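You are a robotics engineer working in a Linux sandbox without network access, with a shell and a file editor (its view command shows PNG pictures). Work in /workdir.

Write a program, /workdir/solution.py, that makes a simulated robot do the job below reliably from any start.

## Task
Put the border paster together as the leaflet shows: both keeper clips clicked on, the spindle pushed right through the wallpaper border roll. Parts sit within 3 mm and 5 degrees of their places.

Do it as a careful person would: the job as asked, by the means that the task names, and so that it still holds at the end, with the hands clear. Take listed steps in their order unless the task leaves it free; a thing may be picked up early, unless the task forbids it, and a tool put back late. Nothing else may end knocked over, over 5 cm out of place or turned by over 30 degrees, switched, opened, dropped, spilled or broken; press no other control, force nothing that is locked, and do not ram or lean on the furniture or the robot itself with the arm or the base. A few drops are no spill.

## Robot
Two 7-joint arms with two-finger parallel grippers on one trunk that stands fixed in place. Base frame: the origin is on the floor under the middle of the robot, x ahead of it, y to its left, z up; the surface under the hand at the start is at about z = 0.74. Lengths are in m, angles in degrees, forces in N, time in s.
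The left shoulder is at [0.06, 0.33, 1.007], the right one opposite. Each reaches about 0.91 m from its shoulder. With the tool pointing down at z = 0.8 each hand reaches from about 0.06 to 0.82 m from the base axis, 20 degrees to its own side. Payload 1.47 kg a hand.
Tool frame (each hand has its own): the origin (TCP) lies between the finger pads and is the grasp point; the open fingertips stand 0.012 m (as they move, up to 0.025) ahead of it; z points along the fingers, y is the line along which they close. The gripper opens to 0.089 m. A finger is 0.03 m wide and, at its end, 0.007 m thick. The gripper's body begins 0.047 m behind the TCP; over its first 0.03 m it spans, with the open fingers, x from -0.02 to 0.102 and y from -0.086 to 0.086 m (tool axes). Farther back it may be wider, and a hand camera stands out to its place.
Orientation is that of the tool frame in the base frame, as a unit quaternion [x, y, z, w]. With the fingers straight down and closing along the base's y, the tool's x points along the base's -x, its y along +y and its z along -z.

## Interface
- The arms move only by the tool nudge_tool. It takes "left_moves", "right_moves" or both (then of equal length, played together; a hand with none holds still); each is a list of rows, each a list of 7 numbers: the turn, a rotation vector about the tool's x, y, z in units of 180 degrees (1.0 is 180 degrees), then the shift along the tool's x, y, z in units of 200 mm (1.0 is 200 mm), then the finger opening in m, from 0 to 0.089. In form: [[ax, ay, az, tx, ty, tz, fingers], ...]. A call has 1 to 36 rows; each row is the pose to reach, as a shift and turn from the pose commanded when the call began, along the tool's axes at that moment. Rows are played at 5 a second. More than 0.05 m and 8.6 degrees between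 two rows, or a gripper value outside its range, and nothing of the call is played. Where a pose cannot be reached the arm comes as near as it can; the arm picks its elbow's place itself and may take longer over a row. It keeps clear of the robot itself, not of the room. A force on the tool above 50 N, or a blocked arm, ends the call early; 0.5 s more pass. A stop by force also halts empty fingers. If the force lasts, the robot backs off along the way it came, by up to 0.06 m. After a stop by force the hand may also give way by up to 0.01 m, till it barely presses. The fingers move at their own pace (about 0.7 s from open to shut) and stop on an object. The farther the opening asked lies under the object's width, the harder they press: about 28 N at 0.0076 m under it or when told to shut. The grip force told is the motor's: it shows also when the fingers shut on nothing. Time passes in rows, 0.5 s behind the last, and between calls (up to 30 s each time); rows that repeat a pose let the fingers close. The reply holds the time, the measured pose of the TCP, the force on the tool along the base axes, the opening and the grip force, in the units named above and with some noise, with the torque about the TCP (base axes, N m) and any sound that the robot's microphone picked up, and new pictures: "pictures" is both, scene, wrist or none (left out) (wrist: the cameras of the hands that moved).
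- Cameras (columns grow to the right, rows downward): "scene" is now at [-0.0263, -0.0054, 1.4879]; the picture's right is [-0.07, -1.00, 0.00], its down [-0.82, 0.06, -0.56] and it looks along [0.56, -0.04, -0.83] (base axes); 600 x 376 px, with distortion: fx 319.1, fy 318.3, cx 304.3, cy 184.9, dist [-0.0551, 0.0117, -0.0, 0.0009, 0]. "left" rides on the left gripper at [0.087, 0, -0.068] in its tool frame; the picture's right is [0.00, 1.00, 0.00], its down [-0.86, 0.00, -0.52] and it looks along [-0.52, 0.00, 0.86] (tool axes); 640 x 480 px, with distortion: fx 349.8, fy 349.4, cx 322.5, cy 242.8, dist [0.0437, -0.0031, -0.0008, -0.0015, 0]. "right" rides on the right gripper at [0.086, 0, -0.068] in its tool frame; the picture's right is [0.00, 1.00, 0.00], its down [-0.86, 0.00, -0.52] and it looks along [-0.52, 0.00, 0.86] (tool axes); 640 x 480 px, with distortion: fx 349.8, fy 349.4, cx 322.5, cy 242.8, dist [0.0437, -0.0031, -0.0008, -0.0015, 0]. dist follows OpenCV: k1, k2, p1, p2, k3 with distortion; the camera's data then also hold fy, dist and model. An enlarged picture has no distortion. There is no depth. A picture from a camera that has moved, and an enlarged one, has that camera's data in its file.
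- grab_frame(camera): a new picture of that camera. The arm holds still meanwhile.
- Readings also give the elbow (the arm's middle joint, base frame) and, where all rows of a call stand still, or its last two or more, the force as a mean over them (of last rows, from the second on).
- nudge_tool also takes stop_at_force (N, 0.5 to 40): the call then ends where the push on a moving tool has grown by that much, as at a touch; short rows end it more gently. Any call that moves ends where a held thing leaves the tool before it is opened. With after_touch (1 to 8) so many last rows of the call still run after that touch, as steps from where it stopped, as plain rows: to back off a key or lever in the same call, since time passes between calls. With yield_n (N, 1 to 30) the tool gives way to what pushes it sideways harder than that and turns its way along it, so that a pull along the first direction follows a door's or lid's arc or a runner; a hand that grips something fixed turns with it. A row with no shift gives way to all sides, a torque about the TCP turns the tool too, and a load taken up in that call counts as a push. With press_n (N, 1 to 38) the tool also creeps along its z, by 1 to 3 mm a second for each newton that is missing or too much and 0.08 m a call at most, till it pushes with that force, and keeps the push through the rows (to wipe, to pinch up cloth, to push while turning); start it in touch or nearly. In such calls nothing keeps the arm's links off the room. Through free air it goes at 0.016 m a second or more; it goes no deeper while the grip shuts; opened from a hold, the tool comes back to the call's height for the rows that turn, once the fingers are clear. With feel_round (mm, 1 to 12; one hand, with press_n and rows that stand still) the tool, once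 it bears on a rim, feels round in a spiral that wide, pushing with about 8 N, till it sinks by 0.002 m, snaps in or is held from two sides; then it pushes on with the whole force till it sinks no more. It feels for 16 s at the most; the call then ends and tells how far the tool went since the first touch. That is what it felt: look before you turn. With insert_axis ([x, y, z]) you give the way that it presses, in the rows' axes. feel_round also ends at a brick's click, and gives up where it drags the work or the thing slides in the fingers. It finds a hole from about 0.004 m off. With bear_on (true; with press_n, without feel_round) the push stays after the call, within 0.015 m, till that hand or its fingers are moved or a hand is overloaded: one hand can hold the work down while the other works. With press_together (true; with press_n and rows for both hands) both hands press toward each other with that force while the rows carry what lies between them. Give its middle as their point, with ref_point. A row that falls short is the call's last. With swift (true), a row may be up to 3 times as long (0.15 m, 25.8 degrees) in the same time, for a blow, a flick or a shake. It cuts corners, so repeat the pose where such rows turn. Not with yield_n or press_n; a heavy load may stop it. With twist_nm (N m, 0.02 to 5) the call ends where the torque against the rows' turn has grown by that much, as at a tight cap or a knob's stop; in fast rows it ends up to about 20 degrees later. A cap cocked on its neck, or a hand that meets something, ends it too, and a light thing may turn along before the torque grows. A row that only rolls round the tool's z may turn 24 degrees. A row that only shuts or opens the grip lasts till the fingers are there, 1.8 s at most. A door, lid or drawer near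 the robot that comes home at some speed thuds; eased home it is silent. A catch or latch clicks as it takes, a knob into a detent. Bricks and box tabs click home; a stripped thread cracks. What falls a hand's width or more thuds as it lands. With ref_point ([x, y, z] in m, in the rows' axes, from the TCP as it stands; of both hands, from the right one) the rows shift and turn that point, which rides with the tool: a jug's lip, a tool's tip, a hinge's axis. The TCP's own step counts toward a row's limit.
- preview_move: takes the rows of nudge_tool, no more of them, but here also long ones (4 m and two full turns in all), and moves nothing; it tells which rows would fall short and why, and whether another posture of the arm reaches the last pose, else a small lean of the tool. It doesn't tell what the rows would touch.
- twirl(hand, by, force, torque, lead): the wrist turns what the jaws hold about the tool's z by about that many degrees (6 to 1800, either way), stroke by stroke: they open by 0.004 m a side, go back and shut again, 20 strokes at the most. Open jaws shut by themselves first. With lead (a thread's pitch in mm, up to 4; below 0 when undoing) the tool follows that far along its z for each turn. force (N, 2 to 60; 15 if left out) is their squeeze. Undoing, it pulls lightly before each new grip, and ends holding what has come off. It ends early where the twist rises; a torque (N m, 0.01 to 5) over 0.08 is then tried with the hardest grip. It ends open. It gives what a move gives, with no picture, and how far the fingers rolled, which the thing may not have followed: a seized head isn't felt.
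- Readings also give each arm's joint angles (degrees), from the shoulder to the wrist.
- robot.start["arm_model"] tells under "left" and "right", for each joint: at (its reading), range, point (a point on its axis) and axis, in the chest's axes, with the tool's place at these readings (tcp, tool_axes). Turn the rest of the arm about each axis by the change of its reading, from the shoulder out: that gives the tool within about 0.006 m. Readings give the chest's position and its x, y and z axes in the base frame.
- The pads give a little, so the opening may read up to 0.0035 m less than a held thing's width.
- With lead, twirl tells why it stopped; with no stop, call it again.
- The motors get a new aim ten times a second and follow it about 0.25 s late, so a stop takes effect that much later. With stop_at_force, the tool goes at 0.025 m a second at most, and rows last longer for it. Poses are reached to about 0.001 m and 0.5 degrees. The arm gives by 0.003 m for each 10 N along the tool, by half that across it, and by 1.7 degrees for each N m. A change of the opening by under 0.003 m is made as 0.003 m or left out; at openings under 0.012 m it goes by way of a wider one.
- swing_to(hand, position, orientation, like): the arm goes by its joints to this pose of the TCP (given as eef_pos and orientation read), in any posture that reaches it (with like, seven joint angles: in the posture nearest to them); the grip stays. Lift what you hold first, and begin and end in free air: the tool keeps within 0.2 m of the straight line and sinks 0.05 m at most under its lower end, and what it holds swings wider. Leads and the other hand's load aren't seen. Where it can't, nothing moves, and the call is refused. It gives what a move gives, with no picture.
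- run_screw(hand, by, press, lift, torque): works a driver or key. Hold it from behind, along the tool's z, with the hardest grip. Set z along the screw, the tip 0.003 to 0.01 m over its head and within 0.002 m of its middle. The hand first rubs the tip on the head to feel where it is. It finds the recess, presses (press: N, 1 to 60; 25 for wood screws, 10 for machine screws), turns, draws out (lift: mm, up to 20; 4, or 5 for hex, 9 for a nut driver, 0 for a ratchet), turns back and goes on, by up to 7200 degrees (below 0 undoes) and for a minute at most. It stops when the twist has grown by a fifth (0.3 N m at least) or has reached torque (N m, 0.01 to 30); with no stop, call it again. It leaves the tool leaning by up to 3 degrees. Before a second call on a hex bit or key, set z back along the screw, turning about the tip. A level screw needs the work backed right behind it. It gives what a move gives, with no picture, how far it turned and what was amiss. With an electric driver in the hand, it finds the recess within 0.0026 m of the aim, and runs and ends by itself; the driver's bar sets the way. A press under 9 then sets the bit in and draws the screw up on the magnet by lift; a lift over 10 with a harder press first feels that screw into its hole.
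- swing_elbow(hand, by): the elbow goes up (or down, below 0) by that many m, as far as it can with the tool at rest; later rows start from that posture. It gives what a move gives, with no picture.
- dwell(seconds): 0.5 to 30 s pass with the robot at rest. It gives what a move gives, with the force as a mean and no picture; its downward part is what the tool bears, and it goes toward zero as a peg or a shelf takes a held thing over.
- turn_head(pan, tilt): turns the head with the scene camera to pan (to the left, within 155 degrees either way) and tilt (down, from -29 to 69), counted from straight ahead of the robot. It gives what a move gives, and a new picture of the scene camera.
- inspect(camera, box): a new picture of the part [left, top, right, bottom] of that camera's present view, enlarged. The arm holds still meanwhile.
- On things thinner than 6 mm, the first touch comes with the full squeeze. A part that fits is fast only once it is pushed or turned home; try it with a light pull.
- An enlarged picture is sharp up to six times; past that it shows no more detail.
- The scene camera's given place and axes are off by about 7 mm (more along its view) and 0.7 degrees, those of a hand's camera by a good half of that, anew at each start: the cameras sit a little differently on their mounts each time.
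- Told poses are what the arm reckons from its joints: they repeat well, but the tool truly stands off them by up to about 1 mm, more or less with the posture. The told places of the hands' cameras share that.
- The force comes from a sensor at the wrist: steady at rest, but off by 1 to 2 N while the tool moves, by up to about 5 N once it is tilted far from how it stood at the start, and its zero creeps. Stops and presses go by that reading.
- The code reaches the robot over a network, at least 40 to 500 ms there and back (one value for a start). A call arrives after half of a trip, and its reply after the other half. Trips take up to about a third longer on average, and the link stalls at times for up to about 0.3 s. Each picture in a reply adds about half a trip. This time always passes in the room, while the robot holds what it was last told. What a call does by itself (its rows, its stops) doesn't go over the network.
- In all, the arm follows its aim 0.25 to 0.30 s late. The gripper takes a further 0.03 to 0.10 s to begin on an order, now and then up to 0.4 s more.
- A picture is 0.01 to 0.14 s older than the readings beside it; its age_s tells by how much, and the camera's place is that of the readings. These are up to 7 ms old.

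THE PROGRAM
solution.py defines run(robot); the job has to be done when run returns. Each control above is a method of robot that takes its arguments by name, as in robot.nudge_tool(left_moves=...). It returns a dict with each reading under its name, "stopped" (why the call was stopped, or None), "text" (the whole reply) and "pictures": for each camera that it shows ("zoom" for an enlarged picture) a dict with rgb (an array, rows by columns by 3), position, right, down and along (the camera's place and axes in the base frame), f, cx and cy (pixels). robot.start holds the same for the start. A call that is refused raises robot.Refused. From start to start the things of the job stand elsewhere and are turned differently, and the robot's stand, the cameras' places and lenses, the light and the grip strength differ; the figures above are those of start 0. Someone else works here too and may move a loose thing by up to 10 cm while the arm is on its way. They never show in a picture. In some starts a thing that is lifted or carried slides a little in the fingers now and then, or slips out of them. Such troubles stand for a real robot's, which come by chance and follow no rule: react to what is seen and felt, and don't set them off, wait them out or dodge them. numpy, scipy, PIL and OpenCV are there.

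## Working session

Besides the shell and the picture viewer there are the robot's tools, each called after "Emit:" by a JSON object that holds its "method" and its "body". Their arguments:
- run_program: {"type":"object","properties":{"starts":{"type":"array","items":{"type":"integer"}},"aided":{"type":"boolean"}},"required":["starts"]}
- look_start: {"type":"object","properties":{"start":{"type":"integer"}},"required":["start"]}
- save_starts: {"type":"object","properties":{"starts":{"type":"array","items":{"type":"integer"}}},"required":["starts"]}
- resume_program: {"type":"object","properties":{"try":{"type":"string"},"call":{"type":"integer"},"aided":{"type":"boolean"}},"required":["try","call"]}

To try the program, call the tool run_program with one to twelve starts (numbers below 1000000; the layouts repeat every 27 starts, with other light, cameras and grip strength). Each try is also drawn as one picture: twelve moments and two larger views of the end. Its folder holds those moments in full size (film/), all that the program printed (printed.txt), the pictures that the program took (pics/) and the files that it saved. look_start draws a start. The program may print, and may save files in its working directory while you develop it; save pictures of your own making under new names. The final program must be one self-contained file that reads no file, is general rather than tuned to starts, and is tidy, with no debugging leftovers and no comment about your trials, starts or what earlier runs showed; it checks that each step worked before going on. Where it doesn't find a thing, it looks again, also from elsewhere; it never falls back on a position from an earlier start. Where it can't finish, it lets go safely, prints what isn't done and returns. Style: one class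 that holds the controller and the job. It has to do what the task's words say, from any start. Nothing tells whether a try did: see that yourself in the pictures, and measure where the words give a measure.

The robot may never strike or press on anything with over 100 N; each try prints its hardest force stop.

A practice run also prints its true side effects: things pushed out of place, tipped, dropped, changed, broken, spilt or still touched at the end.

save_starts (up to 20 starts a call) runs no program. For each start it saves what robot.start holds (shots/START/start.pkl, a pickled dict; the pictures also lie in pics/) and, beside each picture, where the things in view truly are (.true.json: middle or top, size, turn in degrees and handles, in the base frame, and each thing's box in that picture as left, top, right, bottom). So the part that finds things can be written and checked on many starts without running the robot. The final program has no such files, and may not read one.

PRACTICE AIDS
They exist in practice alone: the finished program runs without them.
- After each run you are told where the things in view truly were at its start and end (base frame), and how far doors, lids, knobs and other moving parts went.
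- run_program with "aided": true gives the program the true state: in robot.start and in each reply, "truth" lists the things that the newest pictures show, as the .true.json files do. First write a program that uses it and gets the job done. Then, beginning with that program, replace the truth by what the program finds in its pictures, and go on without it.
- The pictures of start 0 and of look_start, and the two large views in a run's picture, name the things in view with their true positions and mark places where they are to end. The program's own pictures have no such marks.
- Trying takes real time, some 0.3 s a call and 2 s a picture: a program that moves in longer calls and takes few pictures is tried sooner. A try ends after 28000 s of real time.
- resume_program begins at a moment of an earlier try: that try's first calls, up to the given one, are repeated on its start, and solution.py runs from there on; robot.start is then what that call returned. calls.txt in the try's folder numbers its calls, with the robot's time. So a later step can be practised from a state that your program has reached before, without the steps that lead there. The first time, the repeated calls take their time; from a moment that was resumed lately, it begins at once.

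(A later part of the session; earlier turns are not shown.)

```bash
cd /workdir && cat dev/p6_job.py | sed -n 1,420p
```

```text
# ---------------------------------------------------------------- the job

class PasterJob:
    """Drives the robot through the leaflet's steps. A setback is raised as a RuntimeError."""

    def __init__(self, robot):
        self.robot = robot
        self.state = robot.start
        self.kinds = make_kinds()
        self.roster = {kind.name + suffix: kind for kind in self.kinds.values()
                       for suffix in ([""] if kind.count == 1 else [" 1", " 2"])}
        chest = np.array(self.state["chest position"])
        self.arms = {hand: make_arm(self.state["arm_model"][hand], chest) for hand in HANDS}
        self.aims = {hand: self.tool(hand) for hand in HANDS}
        self.openings = dict.fromkeys(HANDS, WIDE_OPEN)
        self.mounts = dict.fromkeys(HANDS, CAMERA_MOUNT)
        self.tints = {camera: table_tint(picture) for camera, picture in self.state["pictures"].items()}
        self.table = 0.74
        self.things = {}
        self.held = None
        self.unloaded = np.zeros(3)
        self.active = None
        self.worktop = None
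        self.barred = []
        self.refuted = []

    # ------------------------------------------------------------ readings

    def tool(self, hand):
        pose = shift(*self.state[hand + "_eef_pos"])
        pose[:3, :3] = Rotation.from_quat(self.state[hand + "_orientation"]).as_matrix()
        return pose

    def joints(self, hand):
        return np.array(self.state[hand + "_joint angles"])

    def opening(self, hand):
        return self.state[hand + "_opening"]

    def force(self, hand):
        return np.array(self.state[hand + "_contact_force"])

    @property
    def frame(self):
        return self.things["frame"]

    # ------------------------------------------------------------ moving

    def play(self, hand, poses, **options):
        """Plays tool poses as rows. Returns whether they ran to the end."""
        for first in range(0, len(poses), 36):
            batch, start = poses[first:first + 36], self.aims[hand]
            rows = [[*(untwist(inverse(start) @ pose) / ([np.pi] * 3 + [0.2] * 3)), self.openings[hand]] for pose in batch]
            self.state = self.robot.nudge_tool(**{hand + "_moves": np.array(rows).tolist()}, **options)
            self.aims[hand] = batch[-1]
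            if self.state["stopped"]:
                # The commanded pose stays on the rows' line, as far along as the tool got.
                line = [start] + [pose for a, b in zip([start] + batch, batch) for pose in between(a, b, 0.3 * MM)]
                self.aims[hand] = min(line, key=lambda pose: gap_between(pose, self.tool(hand)))
            # A hand that has given way is no longer aimed where it was sent.
            if np.linalg.norm(self.force(hand)) < 2.5 and gap_between(self.aims[hand], self.tool(hand)) > 3 * MM:
                self.aims[hand] = self.tool(hand)
            self.check_held()
            if self.state["stopped"]:
                return False
        return True

    def glide(self, hand, pose, step=0.03):
        """A straight move through free air."""
        for _ in range(2):
            has_run = self.play(hand, between(self.aims[hand], pose, step))
            if gap_between(self.tool(hand), pose) < 4 * MM:
                return
            self.aims[hand] = self.tool(hand)
            if not has_run:
                break
        raise RuntimeError("the arm did not get to its pose")

    def feel_to(self, hand, *poses, step=4 * MM, force=6):
        """Moves through the poses until something pushes back. Returns how far the tool is short of the last."""
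        starts = (self.aims[hand],) + poses
        self.play(hand, [pose for a, b in zip(starts, poses) for pose in between(a, b, step)], stop_at_force=force)
        return np.linalg.norm((self.tool(hand) - poses[-1])[:3, 3])

    def feel_round(self, hand, force):
        """Lets the held part feel for its opening in a small spiral, and presses it down."""
        self.play(hand, [self.aims[hand]] * 12, press_n=force, feel_round=3, insert_axis=(-self.aims[hand][2, :3]).tolist())
        self.aims[hand] = self.tool(hand)

    def ease(self, hand):
        """Takes the push or pull off a hand that bears down on something or has hold of it."""
        for _ in range(5):
            if abs(self.force(hand)[2] - self.unloaded[2]) > 2.5:
                self.play(hand, [raised(self.aims[hand], 0.3 * MM * (self.force(hand) - self.unloaded)[2])] * 2)

    def press_till_snap(self, hand):
        """Bears down harder and harder. Returns whether a snap was heard."""
        for _ in range(12):
            if "snap" not in self.state["text"] and self.force(hand)[2] - self.unloaded[2] < 29:
                self.play(hand, [raised(self.aims[hand], -1 * MM), raised(self.aims[hand], -2 * MM)])
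        return "snap" in self.state["text"]

    def set_opening(self, hand, opening):
        self.openings[hand] = float(np.clip(opening, 0, WIDE_OPEN))
        self.play(hand, [self.aims[hand]] * 2)

    def close_on(self, hand, pinch):
        """Closes the fingers. Returns whether they stop at the width of the thing."""
        self.set_opening(hand, pinch.least - 0.012)
        return pinch.least - 4 * MM < self.opening(hand) < pinch.width + 2 * MM

    def check_held(self):
        if self.held and self.opening(self.held.hand) < self.held.pinch.least - 5 * MM:
            thing, pose = self.things[self.held.name], self.tool(self.held.hand) @ self.held.grip
            thing.pose = at(pose, [*pose[:2, 3], self.table])
            self.lose(thing)
            self.held = None
            raise RuntimeError(f"the {thing.name} slipped out of the fingers")

    def cloud(self, but=()):
        """Points on all that stands about."""
        but = list(but) + ([self.held.name] if self.held else [])
        points = [apply(thing.pose, thing.kind.shape.skin) for name, thing in self.things.items() if name not in but]
        return np.vstack(points + [np.zeros((0, 3))])

    def room(self, tool, boxes, cloud):
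        """The least gap between a hand's boxes and the table or the cloud."""
        return min(lowest(boxes, tool) - self.table, room_in(boxes, nearby(tool, cloud)))

    def path_room(self, hand, tools, cloud):
        """The least gap round the hand and its load along these tool poses."""
        boxes = hand_boxes(self.opening(hand), self.opening(hand))
        rooms = [self.room(tool, boxes, cloud) for tool in tools]
        if self.held and self.held.hand == hand:
            bounds = self.things[self.held.name].kind.shape.bounds
            rooms += [min(room_in(bounds, apply(inverse(tool @ self.held.grip), cloud)),
                          lowest(bounds, tool @ self.held.grip) - self.table) for tool in tools]
        return min(rooms)

    def swing_is_clear(self, hand, start, end, cloud):
        shares = np.linspace(0, 1, 3 + int(np.abs(end - start).max() / 5))
        tools = [arm_chain(self.arms[hand], start + (end - start) * share)[0] for share in shares]
        heights = [tool[2, 3] for tool in tools]
        return min(heights) > min(heights[0], heights[-1]) - 0.04 and self.path_room(hand, tools, cloud) > 12 * MM

    def swing(self, hand, pose, joints):
        """Moves by the joints, a long way in two halves. Returns whether the hand arrived."""
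        if np.abs(joints - self.joints(hand)).max() > 170:
            middle = (joints + self.joints(hand)) / 2
            if not self.swing(hand, arm_chain(self.arms[hand], middle)[0], middle):
                return False
        try:
            self.state = self.robot.swing_to(hand=hand, position=pose[:3, 3].tolist(), like=joints.tolist(),
                                             orientation=Rotation.from_matrix(pose[:3, :3]).as_quat().tolist())
        except self.robot.Refused:
            return False
        arrived = gap_between(self.tool(hand), pose) < 3 * MM
        self.aims[hand] = pose if arrived else self.tool(hand)
        self.check_held()
        return arrived

    def routes(self, hand, goal, joints):
        """Yields ways to the goal, the lowest first, as (pose, joint angles): up, across by swings, and down."""
        arm, start = self.arms[hand], self.aims[hand]
        for detour in (False, True):
            for height in self.table + np.array([0, 0.1, 0.14, 0.17, 0.2, 0.24, 0.29, 0.35]):
                ends = [raised(pose, max(0, height - pose[2, 3])) for pose in (start, goal)]
                near = [self.joints(hand) if ends[0] is start or height <= start[2, 3] else
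                        posture(arm, ends[0], self.joints(hand)), posture(arm, ends[1], joints)]
                if near[0] is None or near[1] is None:
                    continue
                stops = list(zip(ends, near))
                if detour:
                    middle = np.r_[(near[0][0] + near[0][2] + near[1][0] + near[1][2]) / 2, 0, 0, 115, 0, 65,
                                   (near[0][6] + near[1][6]) / 2]
                    pose = arm_chain(arm, middle)[0]
                    pose = raised(pose, max(height, min(start[2, 3], goal[2, 3])) - pose[2, 3])
                    stops.insert(1, (pose, posture(arm, pose, middle)))
                if stops[1][1] is not None:
                    yield stops

    def travel(self, hand, goal, joints=None):
        """Brings a hand to a pose in free air, clear of all that is known."""
        if self.active not in (None, hand):
            self.park(self.active)
        self.active = hand
        cloud = self.cloud()
        if gap_between(self.aims[hand], goal) < 0.04 and self.path_room(hand, between(self.aims[hand], goal, 0.01), cloud) > 0:
            return self.glide(hand, goal)
        for stops in list(self.routes(hand, goal, joints)):
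            is_at_start = np.linalg.norm((self.aims[hand] - stops[0][0])[:2, 3]) < 5 * MM
            if is_at_start and all(self.swing_is_clear(hand, a[1], b[1], cloud) for a, b in zip(stops, stops[1:])):
                if stops[0][0][2, 3] > self.aims[hand][2, 3] + 1 * MM:
                    self.glide(hand, stops[0][0], 0.02)
                if all(self.swing(hand, *stop) for stop in stops[1:]):
                    if stops[-1][0][2, 3] > goal[2, 3] + 1 * MM:
                        self.glide(hand, goal, 0.02)
                    return None
        self.barred.append((hand, goal))
        raise RuntimeError("found no way for the arm")

    def park(self, hand):
        side = np.sign(self.arms[hand].points[0, 1])
        self.active = hand
        self.travel(hand, shift(0.36, side * 0.6, self.table + 0.3) @ turn("z", 180 + side * 42) @ DOWN)
        self.active = None

    # ------------------------------------------------------------ seeing

    def look(self, hand):
        """A picture from a hand's camera, with the fingers as screens."""
        picture = self.robot.grab_frame(camera=hand)["pictures"][hand]
        for thing in self.things.values():
            thing.view.layers.clear()
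        # The camera's axes are told to more digits than the tool's.
        tool = at(told_pose(picture) @ inverse(CAMERA_MOUNT), self.state[hand + "_eef_pos"])
        doubt = ROUGH if self.mounts[hand] is CAMERA_MOUNT else SHARP
        view = make_view(picture, tool @ self.mounts[hand], doubt, self.tints[hand])
        view.tool = tool
        view.screens = [(finger_model(self.opening(hand)), tool), (link_model(self.opening(hand)), tool)]
        if self.held and self.held.hand == hand:
            self.things[self.held.name].pose = tool @ self.held.grip
        return view

    def look_at(self, target, bearing, slope, distance, hands=None):
        """A picture of the target from about that side, or None if no arm can get there."""
        if hands is None:
            hands = sorted(HANDS, key=lambda hand: abs(self.arms[hand].points[0, 1] - target[1]) - 0.3 * (hand == self.active))
        cloud = self.cloud()
        for aside, steeper, hand in itertools.product((0, 25, -25, 50, -50), (0, 12, -12), hands):
            pose = camera_pose(np.array(target), bearing + aside, slope + steeper, distance)
            if posture(self.arms[hand], pose) is not None and self.path_room(hand, [pose], cloud) > 0.03:
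                try:
                    self.travel(hand, pose)
                except RuntimeError:
                    continue
                if self.openings[hand] < WIDE_OPEN:
                    self.set_opening(hand, WIDE_OPEN)
                return self.look(hand)
        return None

    def others(self, name):
        """The things whose whereabouts are known, but for this one and what is fitted to it."""
        return [thing for key, thing in self.things.items() if key != name and not thing.lost
                and (thing.place is None or not (self.frame.lost or name == "frame"))]

    def loose(self):
        return [thing for name, thing in self.things.items()
                if thing.place is None and not (self.held and self.held.name == name)]

    def fitted(self):
        return [thing for thing in self.things.values() if thing.place is not None]

    def unfound(self):
        return [name for name in self.roster if name not in self.things or self.things[name].lost]

    def move_frame_to(self, pose):
        self.frame.pose = pose
        for thing in self.fitted():
            thing.pose = pose @ thing.place

    def set_place(self, thing, place):
        """Notes that a part is fitted at a place in the frame, or with None that it is not."""
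        thing.place, thing.lost, thing.was_fitted = place, False, True
        self.frame.kind.shape.riders = [(part.kind.shape, part.place) for part in self.fitted()]
        self.move_frame_to(self.frame.pose)

    def lose(self, thing):
        """Notes that a thing is to be searched for afresh, and that it may lie any way from now on."""
        thing.lost, thing.has_fallen = True, thing is not self.frame

    def remeasure(self, view, thing):
        """Fits a loose thing anew. Returns whether the picture shows it where it was."""
        others = self.others(thing.name)
        fit = settle([view], thing.kind, thing.pose, self.table, others, (4 if thing.view.doubt == SHARP else 10) * MM)
        mark_unexplained([view], others)
        if merit([view], thing.kind, fit) < 0:
            return False
        is_flat = not thing.kind.round and abs(apply(fit.pose, thing.kind.shape.corners)[:, 2].min() - self.table) < 3 * MM
        if view.doubt == thing.view.doubt == SHARP and not (is_flat and np.abs(fit.pose[2, :3]).max() > 0.998):
            both = settle([view, thing.view], thing.kind, fit.pose, self.table, others, 3 * MM)
            fit = both if both.share > 0.85 * fit.share else fit
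        thing.pose, thing.view, thing.lost = fit.pose, view, False
        if thing.name == "frame":
            self.move_frame_to(fit.pose)
        return True

    def note(self, name, pose, view):
        new = SimpleNamespace(name=name, kind=self.roster[name], place=None, was_fitted=False, has_fallen=False)
        thing = self.things.setdefault(name, new)
        thing.pose, thing.view, thing.lost = pose, view, False
        if name == "frame":
            self.move_frame_to(pose)

    def discover(self, views, names, earlier=()):
        """Searches pictures for things. The best finds come first, as they may explain what others seemed to be."""
        fallen = [thing.name for thing in self.loose() if thing.has_fallen and not thing.kind.round]
        while True:
            names = [name for name in names if name in self.unfound() and name not in ("leaflet", *fallen)]
            known, finds, taken = self.others(None), [], []
            mark_unexplained([*views, *earlier], known)
            for name, view in itertools.product({self.roster[name].name: name for name in names[::-1]}.values(), views):
                kind = self.roster[name]
                fit = find(view, [*views, *earlier], kind, self.table, known)
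                if fit:
                    doubts = sum(sort is kind and np.linalg.norm((pose - fit.pose)[:3, 3]) < 0.03 for sort, pose in self.refuted)
                    finds.append((fit.merit - 0.15 * doubts, name, fit))
            for _, name, fit in sorted(finds, key=lambda found: -found[0]):
                radius = self.roster[name].shape.radius
                if all(name != other and np.linalg.norm((fit.pose - pose)[:3, 3]) > max(radius, size) for other, pose, size in taken):
                    self.note(name, fit.pose, fit.view)
                taken.append((name, fit.pose, radius))
            if not finds:
                return

    def note_leaflet(self, views, margin):
        mark_unexplained(views, [self.frame])
        pose = find_leaflet(views, self.frame.pose)
        if pose is not None:
            self.note("leaflet", pose @ shift(y=-margin), views[0])

    def take_stock(self, views):
        """Finds all things in a set of pictures, the large ones first."""
        self.note_leaflet(views, 0)
        self.discover(views, ["rest"])
        self.discover(views, self.roster)

    def observe(self, view, wanted=None, earlier=()):
        """Brings the loose things in a picture up to date, and looks in it for those that are missing."""
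        for thing in [thing for thing in self.loose() if not (thing.lost and thing.has_fallen)]:
            shown = share_shown(view, thing.kind.shape, thing.pose, self.others(thing.name))
            if (shown > 0.5 or thing.name == wanted) and thing.name != "leaflet" and not self.remeasure(view, thing):
                if not thing.lost and (shown > 0.8 or thing.name == wanted):
                    thing.lost = True
                    self.refuted.append((thing.kind, thing.pose))
        self.discover([view], self.roster, earlier)

    def search(self, name):
        """Looks for a thing where it was last seen, then all over the table. Returns whether it is found."""
        middle = self.frame.pose[:2, 3] if "frame" in self.things else np.array([0.5, 0.0])
        spots = [middle + aside for aside in itertools.product((-0.14, 0.1), (-0.48, -0.24, 0, 0.2, 0.4))]
        looks = [(spot, *side) for side in ((180, 75), (80, 60), (-80, 60)) for spot in spots]
        if name in self.things:
            start = self.things[name].pose[:2, 3]
            near = sorted(spots, key=lambda spot: np.linalg.norm(spot - start))[:4]
            looks = ([(start, 180, 80), (start, 90, 60), (start, -90, 60), (start, 180, 55)]
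                     + [(spot, 135, 70) for spot in near] + looks)
        views = []
        for spot, bearing, slope in looks:
            view = name in self.unfound() and self.look_at([*spot, self.table], bearing, slope, 0.32)
            if view:
                self.observe(view, name, views[-4:])
                views = views[-7:] + [view]
                if len(views) > 2 and name != "frame" and name in self.unfound():
                    mark_unexplained(views, self.others(name))
                    fit = find_tumbled(views, self.roster[name], self.table, self.others(name))
                    if fit:
                        self.note(name, fit.pose, fit.view)
        return name not in self.unfound()

    def find_frame(self):
        """Finds the frame and the leaflet behind it with the head camera, the arms out of its way."""
        for hand in HANDS:
            self.glide(hand, raised(self.aims[hand], max(0, self.table + 0.33 - self.aims[hand][2, 3])))
            self.park(hand)
        pan, tilt = self.state["head pan, tilt"]
        for more_pan, more_tilt in ((0, 0), (0, -12), (25, -5), (-25, -5)):
            if {"frame", "leaflet"} & set(self.unfound()):
                picture = self.robot.turn_head(pan=pan + more_pan, tilt=tilt + more_tilt)["pictures"]["scene"]
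                view = make_view(picture, told_pose(picture), ROUGH, self.tints["scene"])
                self.discover([view], ["frame"])
                if "frame" in self.things:
                    self.note_leaflet([view], 0.02)
        if not self.search("frame"):
            raise RuntimeError("the frame is nowhere to be seen")

    def calibrate(self, hand):
        """Finds how a camera sits on its hand, from views of the frame and of the fingers."""
        sightings = []
        for bearing, slope in ((-100, 55), (100, 55), (180, 85), (50, 70), (-50, 70), (180, 55)):
            view = self.look_at(self.frame.pose[:3, 3] + [0, 0, 0.04], bearing, slope, 0.27, [hand]) if len(sightings) < 4 else None
            if view is not None:
                self.observe_frame(view)
                fit = fit_edges([view], self.frame.kind.shape, self.frame.pose, [0.7 * DEG] * 3 + [8 * MM] * 3, 6 * MM)
                if fit.share > 0.5:
                    sightings.append((view, inverse(view.pose) @ fit.pose))
        if len(sightings) < 3:
            raise RuntimeError("the frame is not where it was seen")
        self.mounts[hand], pose = solve_mount(sightings, self.frame.pose)
        self.table = pose[2, 3]
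        self.move_frame_to(pose)

    def observe_frame(self, view):
        self.frame.lost = not self.remeasure(view, self.frame)
        self.discover([view], ["frame"])

    def survey(self):
        """Looks over the table from above and notes where things may be set down."""
        spots = ((0.06, 0.32), (-0.16, 0.3), (-0.16, 0.04), (0.07, 0), (0.07, -0.26), (-0.16, -0.19), (-0.1, -0.42))
        views = [self.look_at(self.frame.pose[:3, 3] + [ahead, aside, 0], 180, 80, 0.38) for ahead, aside in spots]
        self.take_stock([view for view in views if view is not None])
        corners = [apply(thing.pose, thing.kind.shape.corners)[:, :2] for thing in self.things.values() if thing.name != "pot"]
        self.worktop = ConvexHull(np.vstack(corners)).equations

    # ------------------------------------------------------------ planning

    def stance(self, hand, tools, pinch, gaps, cloud):
        """Cost, finger gap and joint angles for working at the first of these tool poses, or None."""
        if any(other == hand and gap_between(pose, at(tools[0], pose[:3, 3])) < 0.01
               and np.linalg.norm((pose - tools[0])[:2, 3]) < 0.02 for other, pose in self.barred):
            return None
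        for rank, gap in enumerate(gaps):
            boxes, room = hand_boxes(min(pinch.width + gap, WIDE_OPEN), pinch.width), np.inf
            if lowest(boxes, tools[0]) < self.table:
                return None
            if rank == 0:
                joints = posture(self.arms[hand], tools[0])
                if joints is None or leeway(self.arms[hand], solve_joints(self.arms[hand], tools[-1], joints)) < 7:
```

```bash
cd /workdir && cat dev/p6_job.py | sed -n 420,700p
```

```text
                if joints is None or leeway(self.arms[hand], solve_joints(self.arms[hand], tools[-1], joints)) < 7:
                    return None
            for tool in tools:
                room = min(room, room_in(boxes, nearby(tool, cloud)))
                if room < 0:
                    break
            if room >= 0:
                cost = rank + max(0, 3 - room / MM) / 3 + max(0, 25 - leeway(self.arms[hand], joints)) / 15
                return SimpleNamespace(cost=cost, gap=gap, joints=joints, tool=tools[0])
        return None

    def best_stance(self, hand, poses, way, grip, pinch, gaps, cloud):
        """The cheapest stance for a grip among a thing's (cost, pose) choices; way makes the poses the tool passes."""
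        best = None
        for cost, pose in poses:
            if best is None or cost < best.cost:
                found = self.stance(hand, way(pose @ inverse(grip)), pinch, gaps, cloud)
                if found and (best is None or found.cost + cost < best.cost):
                    best, found.pose, found.cost = found, pose, found.cost + cost
        return best

    def way_up(self, tool):
        tools = [backed(tool, by) for by in (0, 0.02, 0.045, 0.07)]
        return tools + [raised(tool, 0.03)] * bool(abs(tool[2, 1]) > 0.1) + [raised(tools[-1], max(0, self.table + 0.085 - tool[2, 3]))]

    def way_out(self, tool):
        out = [shift(*(by * self.frame.pose[:3, 0])) @ tool for by in np.linspace(0, SPINDLE_RUN, 8)]
        return out + self.way_up(out[-1])[1:]

    def is_covered(self, thing, but=()):
        """Whether another loose part lies over the thing."""
        points = apply(thing.pose, thing.kind.shape.skin[::3])
        return any(hidden(thing.pose[:3, 3] + [0, 0, 10], points, other.kind.shape, other.pose, 1.5 * MM).any()
                   for other in self.loose() if other.kind.pinches and other.name not in ("frame", thing.name, *but)
                   and other.pose[2, 3] > thing.pose[2, 3] + 5 * MM)

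    def picks(self, thing, goals=(), but=(), may_be_rough=False):
        """Yields the ways to pick a thing up, those with the plainest grips first. They keep off the table at a goal."""
        if self.is_covered(thing, but):
            return
        cloud, starts = self.cloud([thing.name, *but]), leans(thing.kind, thing.pose)
        cloud = cloud[np.linalg.norm(cloud[:, :2] - thing.pose[:2, 3], axis=1) < 0.35]
        choices = grips(thing.kind, starts[0][1])
        if may_be_rough and thing.has_fallen and not thing.kind.round:
            choices += rough_grips(thing.kind, thing.pose)
        for cost, pinch, grip in choices:
            boxes = hand_boxes(pinch.width + PUT_GAPS[-1], pinch.width)
            if not goals or any(lowest(boxes, goal @ inverse(grip)) > self.table for _, goal in goals):
                for hand in HANDS:
                    pick = self.best_stance(hand, starts, self.way_up, grip, pinch, PICK_GAPS, cloud)
                    if pick:
                        yield SimpleNamespace(cost=cost, hand=hand, name=thing.name, pinch=pinch, grip=grip, pick=pick)

    def plan(self, thing, goals, way, picks=None):
        """The best hand and grip to take a thing to one of the goals, (cost, pose) each; or None."""
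        cloud, best = self.cloud([thing.name]), None
        for pick in (self.picks(thing, goals) if picks is None else picks) if goals else ():
            plan = SimpleNamespace(**vars(pick))
            if best and plan.cost > best.cost:
                break
            plan.cost += plan.pick.cost + 0.4 * (plan.hand != self.active)
            if best is None or plan.cost < best.cost:
                plan.put = self.best_stance(plan.hand, goals, way, plan.grip, plan.pinch, PUT_GAPS, cloud)
                if plan.put and (best is None or plan.cost + plan.put.cost < best.cost):
                    best, plan.cost = plan, plan.cost + plan.put.cost
        return best

    def goals_in_frame(self, kind, place):
        """The poses in which a part is at its place, and the way that it comes there."""
        pose = self.frame.pose @ place
        goals = alike(kind, pose)
        if kind.name != "spindle":
            return goals, self.way_up
        cloud = self.cloud([name for name, thing in self.things.items()
                            if thing.place is not None or name in ("frame", "spindle", "roll")])
        lane = np.array([[(0, -1, -15), (101 + SPINDLE_RUN / MM + 8, 17, 200)]]) * MM
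        return goals if room_in(lane, apply(inverse(pose), cloud)) > 0 else [], self.way_out

    def plan_fitting(self, thing, place):
        plan = self.plan(thing, *self.goals_in_frame(thing.kind, place))
        if plan:
            plan.place = inverse(self.frame.pose) @ plan.put.pose
        return plan

    def has_access(self, kind, place):
        """Whether a hand could bring such a part to its place, with the frame where it stands."""
        goals, way = self.goals_in_frame(kind, place)
        cloud = self.cloud([thing.name for thing in self.loose() if thing.kind is kind])
        return bool(goals) and any(self.best_stance(hand, goals, way, grip, pinch, PUT_GAPS, cloud)
                                   for cost, pinch, grip in grips(kind, goals[0][1]) if cost < 5 for hand in HANDS)

    def is_in_frame(self, thing):
        return bool(np.all(np.abs(apply(inverse(self.frame.pose), thing.pose[:3, 3])[:2]) < self.frame.kind.shape.bounds[0, 1, :2]))

    def on_worktop(self, points):
        return (points[:, :2] @ self.worktop[:, :2].T + self.worktop[:, 2]).max() < 0

    def free_poses(self, thing, lie):
        """Poses to set a thing down in, the handiest first: in the rest's notches, then on open spots of the table."""
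        shape, poses = thing.kind.shape, []
        if REST_AXLE_Z * MM in thing.kind.axle_heights and "rest" in self.things:
            cloud = cKDTree(self.cloud([thing.name, "rest"]))
            for y, yaw in itertools.product(REST_NOTCHES, (0, 180)):
                pose = self.things["rest"].pose @ shift(0, y * MM, REST_AXLE_Z * MM) @ turn("z", yaw)
                pose = pose @ shift(x=8 * MM * (thing.name == "spindle"))
                if cloud.query(apply(pose, shape.skin[::5]))[0].min() > 6 * MM:
                    poses.append(pose)
        cloud, spots = cKDTree(self.cloud([thing.name])[:, :2]), []
        for x, y, yaw in itertools.product(np.arange(-0.24, 0.2, 0.03), np.arange(-0.48, 0.49, 0.03), range(0, 360, 90)):
            pose = shift(x, y) @ shift(*self.frame.pose[:2, 3]) @ turn("z", heading(self.frame.pose[:, 0]) + yaw) @ lie
            if self.on_worktop(apply(pose, shape.bounds[0] + np.sign(shape.bounds[0]) * 0.015)):
                room = cloud.query(apply(pose, shape.skin[::len(shape.skin) // 30])[:, :2])[0].min()
                reach = min(abs(np.linalg.norm((pose[:3, 3] - arm.points[0])[:2]) - 0.45) for arm in self.arms.values())
                if room > 0.025:
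                    spots.append((max(0, 0.085 - room) * 5 + reach + np.linalg.norm((pose - thing.pose)[:2, 3]) / 2, pose))
        for _, pose in sorted(spots, key=lambda spot: spot[0]):
            if len(poses) < 24 and all(gap_between(pose, other) > 0.08 for other in poses):
                poses.append(pose)
        return poses

    def helpful_pose(self, thing, lie, helps):
        """A pose to set a thing down in, such that helps() holds afterwards; or None."""
        start, poses = thing.pose, self.free_poses(thing, lie)
        picks = list(itertools.islice(self.picks(thing, alike(thing.kind, poses[0]), may_be_rough=True), 400)) if poses else []
        for pose in poses:
            if self.plan(thing, alike(thing.kind, pose), self.way_up, picks):
                thing.pose = pose
                is_helpful = helps()
                thing.pose = start
                if is_helpful:
                    return pose
        return None

    # ------------------------------------------------------------ handling

    def take(self, name, planner):
        """Grips a thing by the plan that the planner makes from a close look. Returns that plan."""
        plan = planner(self.things[name])
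        for _ in range(4):
            if plan is None:
                raise RuntimeError(f"found no way to take the {name}")
            hand = plan.hand
            self.travel(hand, backed(plan.pick.tool, 0.07), plan.pick.joints)
            self.set_opening(hand, plan.pinch.width + plan.pick.gap)
            self.observe(self.look(hand), name)
            if self.things[name].lost:
                raise RuntimeError(f"the {name} is not where it was seen")
            plan = planner(self.things[name])
            if plan and plan.hand == hand and gap_between(backed(plan.pick.tool, 0.07), self.aims[hand]) < 0.03:
                break
        else:
            raise RuntimeError(f"cannot get a steady look at the {name}")
        self.openings[hand] = min(plan.pinch.width + plan.pick.gap, WIDE_OPEN)
        self.glide(hand, backed(plan.pick.tool, 0.055))
        if self.feel_to(hand, plan.pick.tool) < 4 * MM:
            if self.close_on(hand, plan.pinch):
                grip = inverse(self.tool(hand)) @ plan.pick.pose
                plan.grip = at(plan.grip, [grip[0, 3], plan.grip[1, 3], grip[2, 3]])
                self.held = plan
                return plan
            self.set_opening(hand, plan.pinch.width + plan.pick.gap)
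        self.glide(hand, backed(plan.pick.tool, 0.07))
        self.lose(self.things[name])
        raise RuntimeError(f"the fingers missed the {name}")

    def lift(self):
        """Lifts the held part clear. One that is caught is let go."""
        held = self.held
        if self.feel_to(held.hand, raised(self.aims[held.hand], 0.03), step=5 * MM, force=10) > 8 * MM:
            self.barred.append((held.hand, held.pick.tool))
            self.feel_to(held.hand, held.pick.tool)
            self.let_go(held.pick.gap)
            raise RuntimeError(f"the {held.name} is caught")

    def let_go(self, gap):
        held, self.held = self.held, None
        self.things[held.name].pose = self.tool(held.hand) @ held.grip
        self.set_opening(held.hand, held.pinch.width + gap)
        self.glide(held.hand, backed(self.aims[held.hand], 0.02), 0.01)
        self.glide(held.hand, backed(self.aims[held.hand], 0.04))

    def measure_held(self):
        """Measures how the part lies in the fingers. Returns the picture."""
        held, thing = self.held, self.things[self.held.name]
        view = self.look(held.hand)
        grip = inverse(view.tool) @ fit_held(view, thing.kind, held.grip, self.others(held.name)).pose
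        # Little of the spindle shows, so the grip as it was taken holds unless it has plainly slid.
        knob = shift(*held.pinch.point)
        if held.name != "spindle" or gap_between(grip @ knob, held.grip @ knob) > 4.5 * MM:
            thing.pose, held.grip = view.tool @ grip, grip
        return view

    def measure_frame(self, view):
        """Measures the frame in the picture that shows the part too, so that the camera's errors cancel."""
        fit = settle([view], self.frame.kind, self.frame.pose, self.table, self.others("frame"))
        if fit.share > 0.4 and fit.count > 150:
            self.move_frame_to(fit.pose)
        elif fit.count > 300:
            self.frame.lost = True
            raise RuntimeError("the frame is not where it was seen")

    def set_down(self, pose, joints):
        """Sets the held thing down softly at a pose on the table or the rest."""
        held = self.held
        self.travel(held.hand, raised(pose, 0.04) @ inverse(held.grip), joints)
        self.measure_held()
        self.feel_to(held.hand, raised(pose, 0.025) @ inverse(held.grip), raised(pose, -0.002) @ inverse(held.grip), force=4)
        self.let_go(PUT_GAPS[0])

    def set_aside(self, thing, pose):
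        goals = alike(thing.kind, pose)
        plan = self.take(thing.name, lambda _: self.plan(thing, goals, self.way_up, self.picks(thing, goals, may_be_rough=True)))
        self.lift()
        self.set_down(plan.put.pose, plan.put.joints)
        if plan.pinch.axis is None:
            self.lose(thing)
        self.observe(self.look(plan.hand), thing.name)

    def held_at(self, place, up=0.0, out=0.0):
        """The tool pose that holds the part at its place in the frame, or off it."""
        return self.frame.pose @ shift(x=out, z=up) @ place @ inverse(self.held.grip)

    def is_at(self, kind, pose, place, distance, degrees):
        error = untwist(inverse(self.frame.pose @ place) @ pose)
        return np.linalg.norm(error[3:]) < distance and np.linalg.norm(error[int(kind.round):3]) < degrees * DEG

    def hover(self, plan, out=0.0):
        """Carries the part high over the frame and measures both there. Returns its height over its place."""
        corners = apply(plan.place, self.things[plan.name].kind.shape.corners)
        high = max(self.things[plan.name].kind.lead + 0.012, 0.115 - corners[:, 2].min())
        self.travel(plan.hand, self.held_at(plan.place, high, out), plan.put.joints)
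        self.measure_frame(self.measure_held())
        self.unloaded = self.force(plan.hand)
        return high

    def lag(self, hand):
        """The level shift that makes up for how far the arm stands beside its aim."""
        return shift(*np.clip((self.aims[hand] - self.tool(hand))[:2, 3], -2 * MM, 2 * MM))

    def lower_in(self, plan):
        """Lowers the held part into its place in the frame; a clip is pressed on till it snaps."""
        hand, thing = plan.hand, self.things[plan.name]
        lead, is_clip, high = thing.kind.lead, thing.kind.name == "clip", self.hover(plan)
        if high > lead + 0.03:
            self.feel_to(hand, self.held_at(plan.place, high - 0.01), self.held_at(plan.place, lead + 0.012), step=5 * MM)
            self.measure_frame(self.measure_held())
        for attempt, (x, y) in enumerate(((0, 0), (0, 0), (0.7, 0), (-0.7, 0), (0, 1.2), (0, -1.2), (1.4, 0), (-1.4, 0))):
            place = shift(x * MM, y * MM) @ plan.place
            self.feel_to(hand, self.held_at(place, lead + 0.008), self.held_at(place, lead + 0.003), step=3 * MM)
            way = [self.lag(hand) @ self.held_at(place, up) for up in (lead + 0.0025, 0.002 if is_clip else -0.0015)]
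            self.feel_to(hand, *way, step=(1.5 if is_clip else 3) * MM, force=14 if is_clip else 6)
            if (attempt or not is_clip) and (self.tool(hand) - self.held_at(place))[2, 3] > 5 * MM:
                self.feel_round(hand, 8)
            is_low = (self.tool(hand) - self.held_at(place))[2, 3] < 6 * MM
            if is_clip:
                has_snapped = is_low and self.press_till_snap(hand)
                self.ease(hand)
                if has_snapped:
                    return None
            self.measure_frame(self.measure_held())
            # How deep the bright rod lies in the fingers is hard to see.
            is_home = self.is_at(thing.kind, thing.pose, plan.place, (5.5 if thing.name == "rod" else 2.5) * MM, 4)
            if is_home and not is_clip:
                return None
            self.play(hand, between(self.aims[hand], raised(self.aims[hand], 0.005), 1 * MM))
            if is_home and self.force(hand)[2] - self.unloaded[2] < -5:
                return self.ease(hand)
            if is_home:
                # A clip looks alike on both faces, but only snaps one way up.
                self.feel_to(hand, self.held_at(plan.place, 0.001))
                plan.grip = plan.grip @ FACES[3]
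                self.let_go(plan.put.gap)
                raise RuntimeError(f"the {plan.name} is upside down")
            self.feel_to(hand, self.held_at(plan.place, lead + 0.012), force=10)
            self.measure_frame(self.measure_held())
        raise RuntimeError(f"the {plan.name} does not go into its place")

    def push_through(self, plan):
        """Pushes the held spindle through both walls and the roll, giving way to what presses it from aside."""
        hand, thing = plan.hand, self.things[plan.name]
        high = self.hover(plan, SPINDLE_RUN)
```

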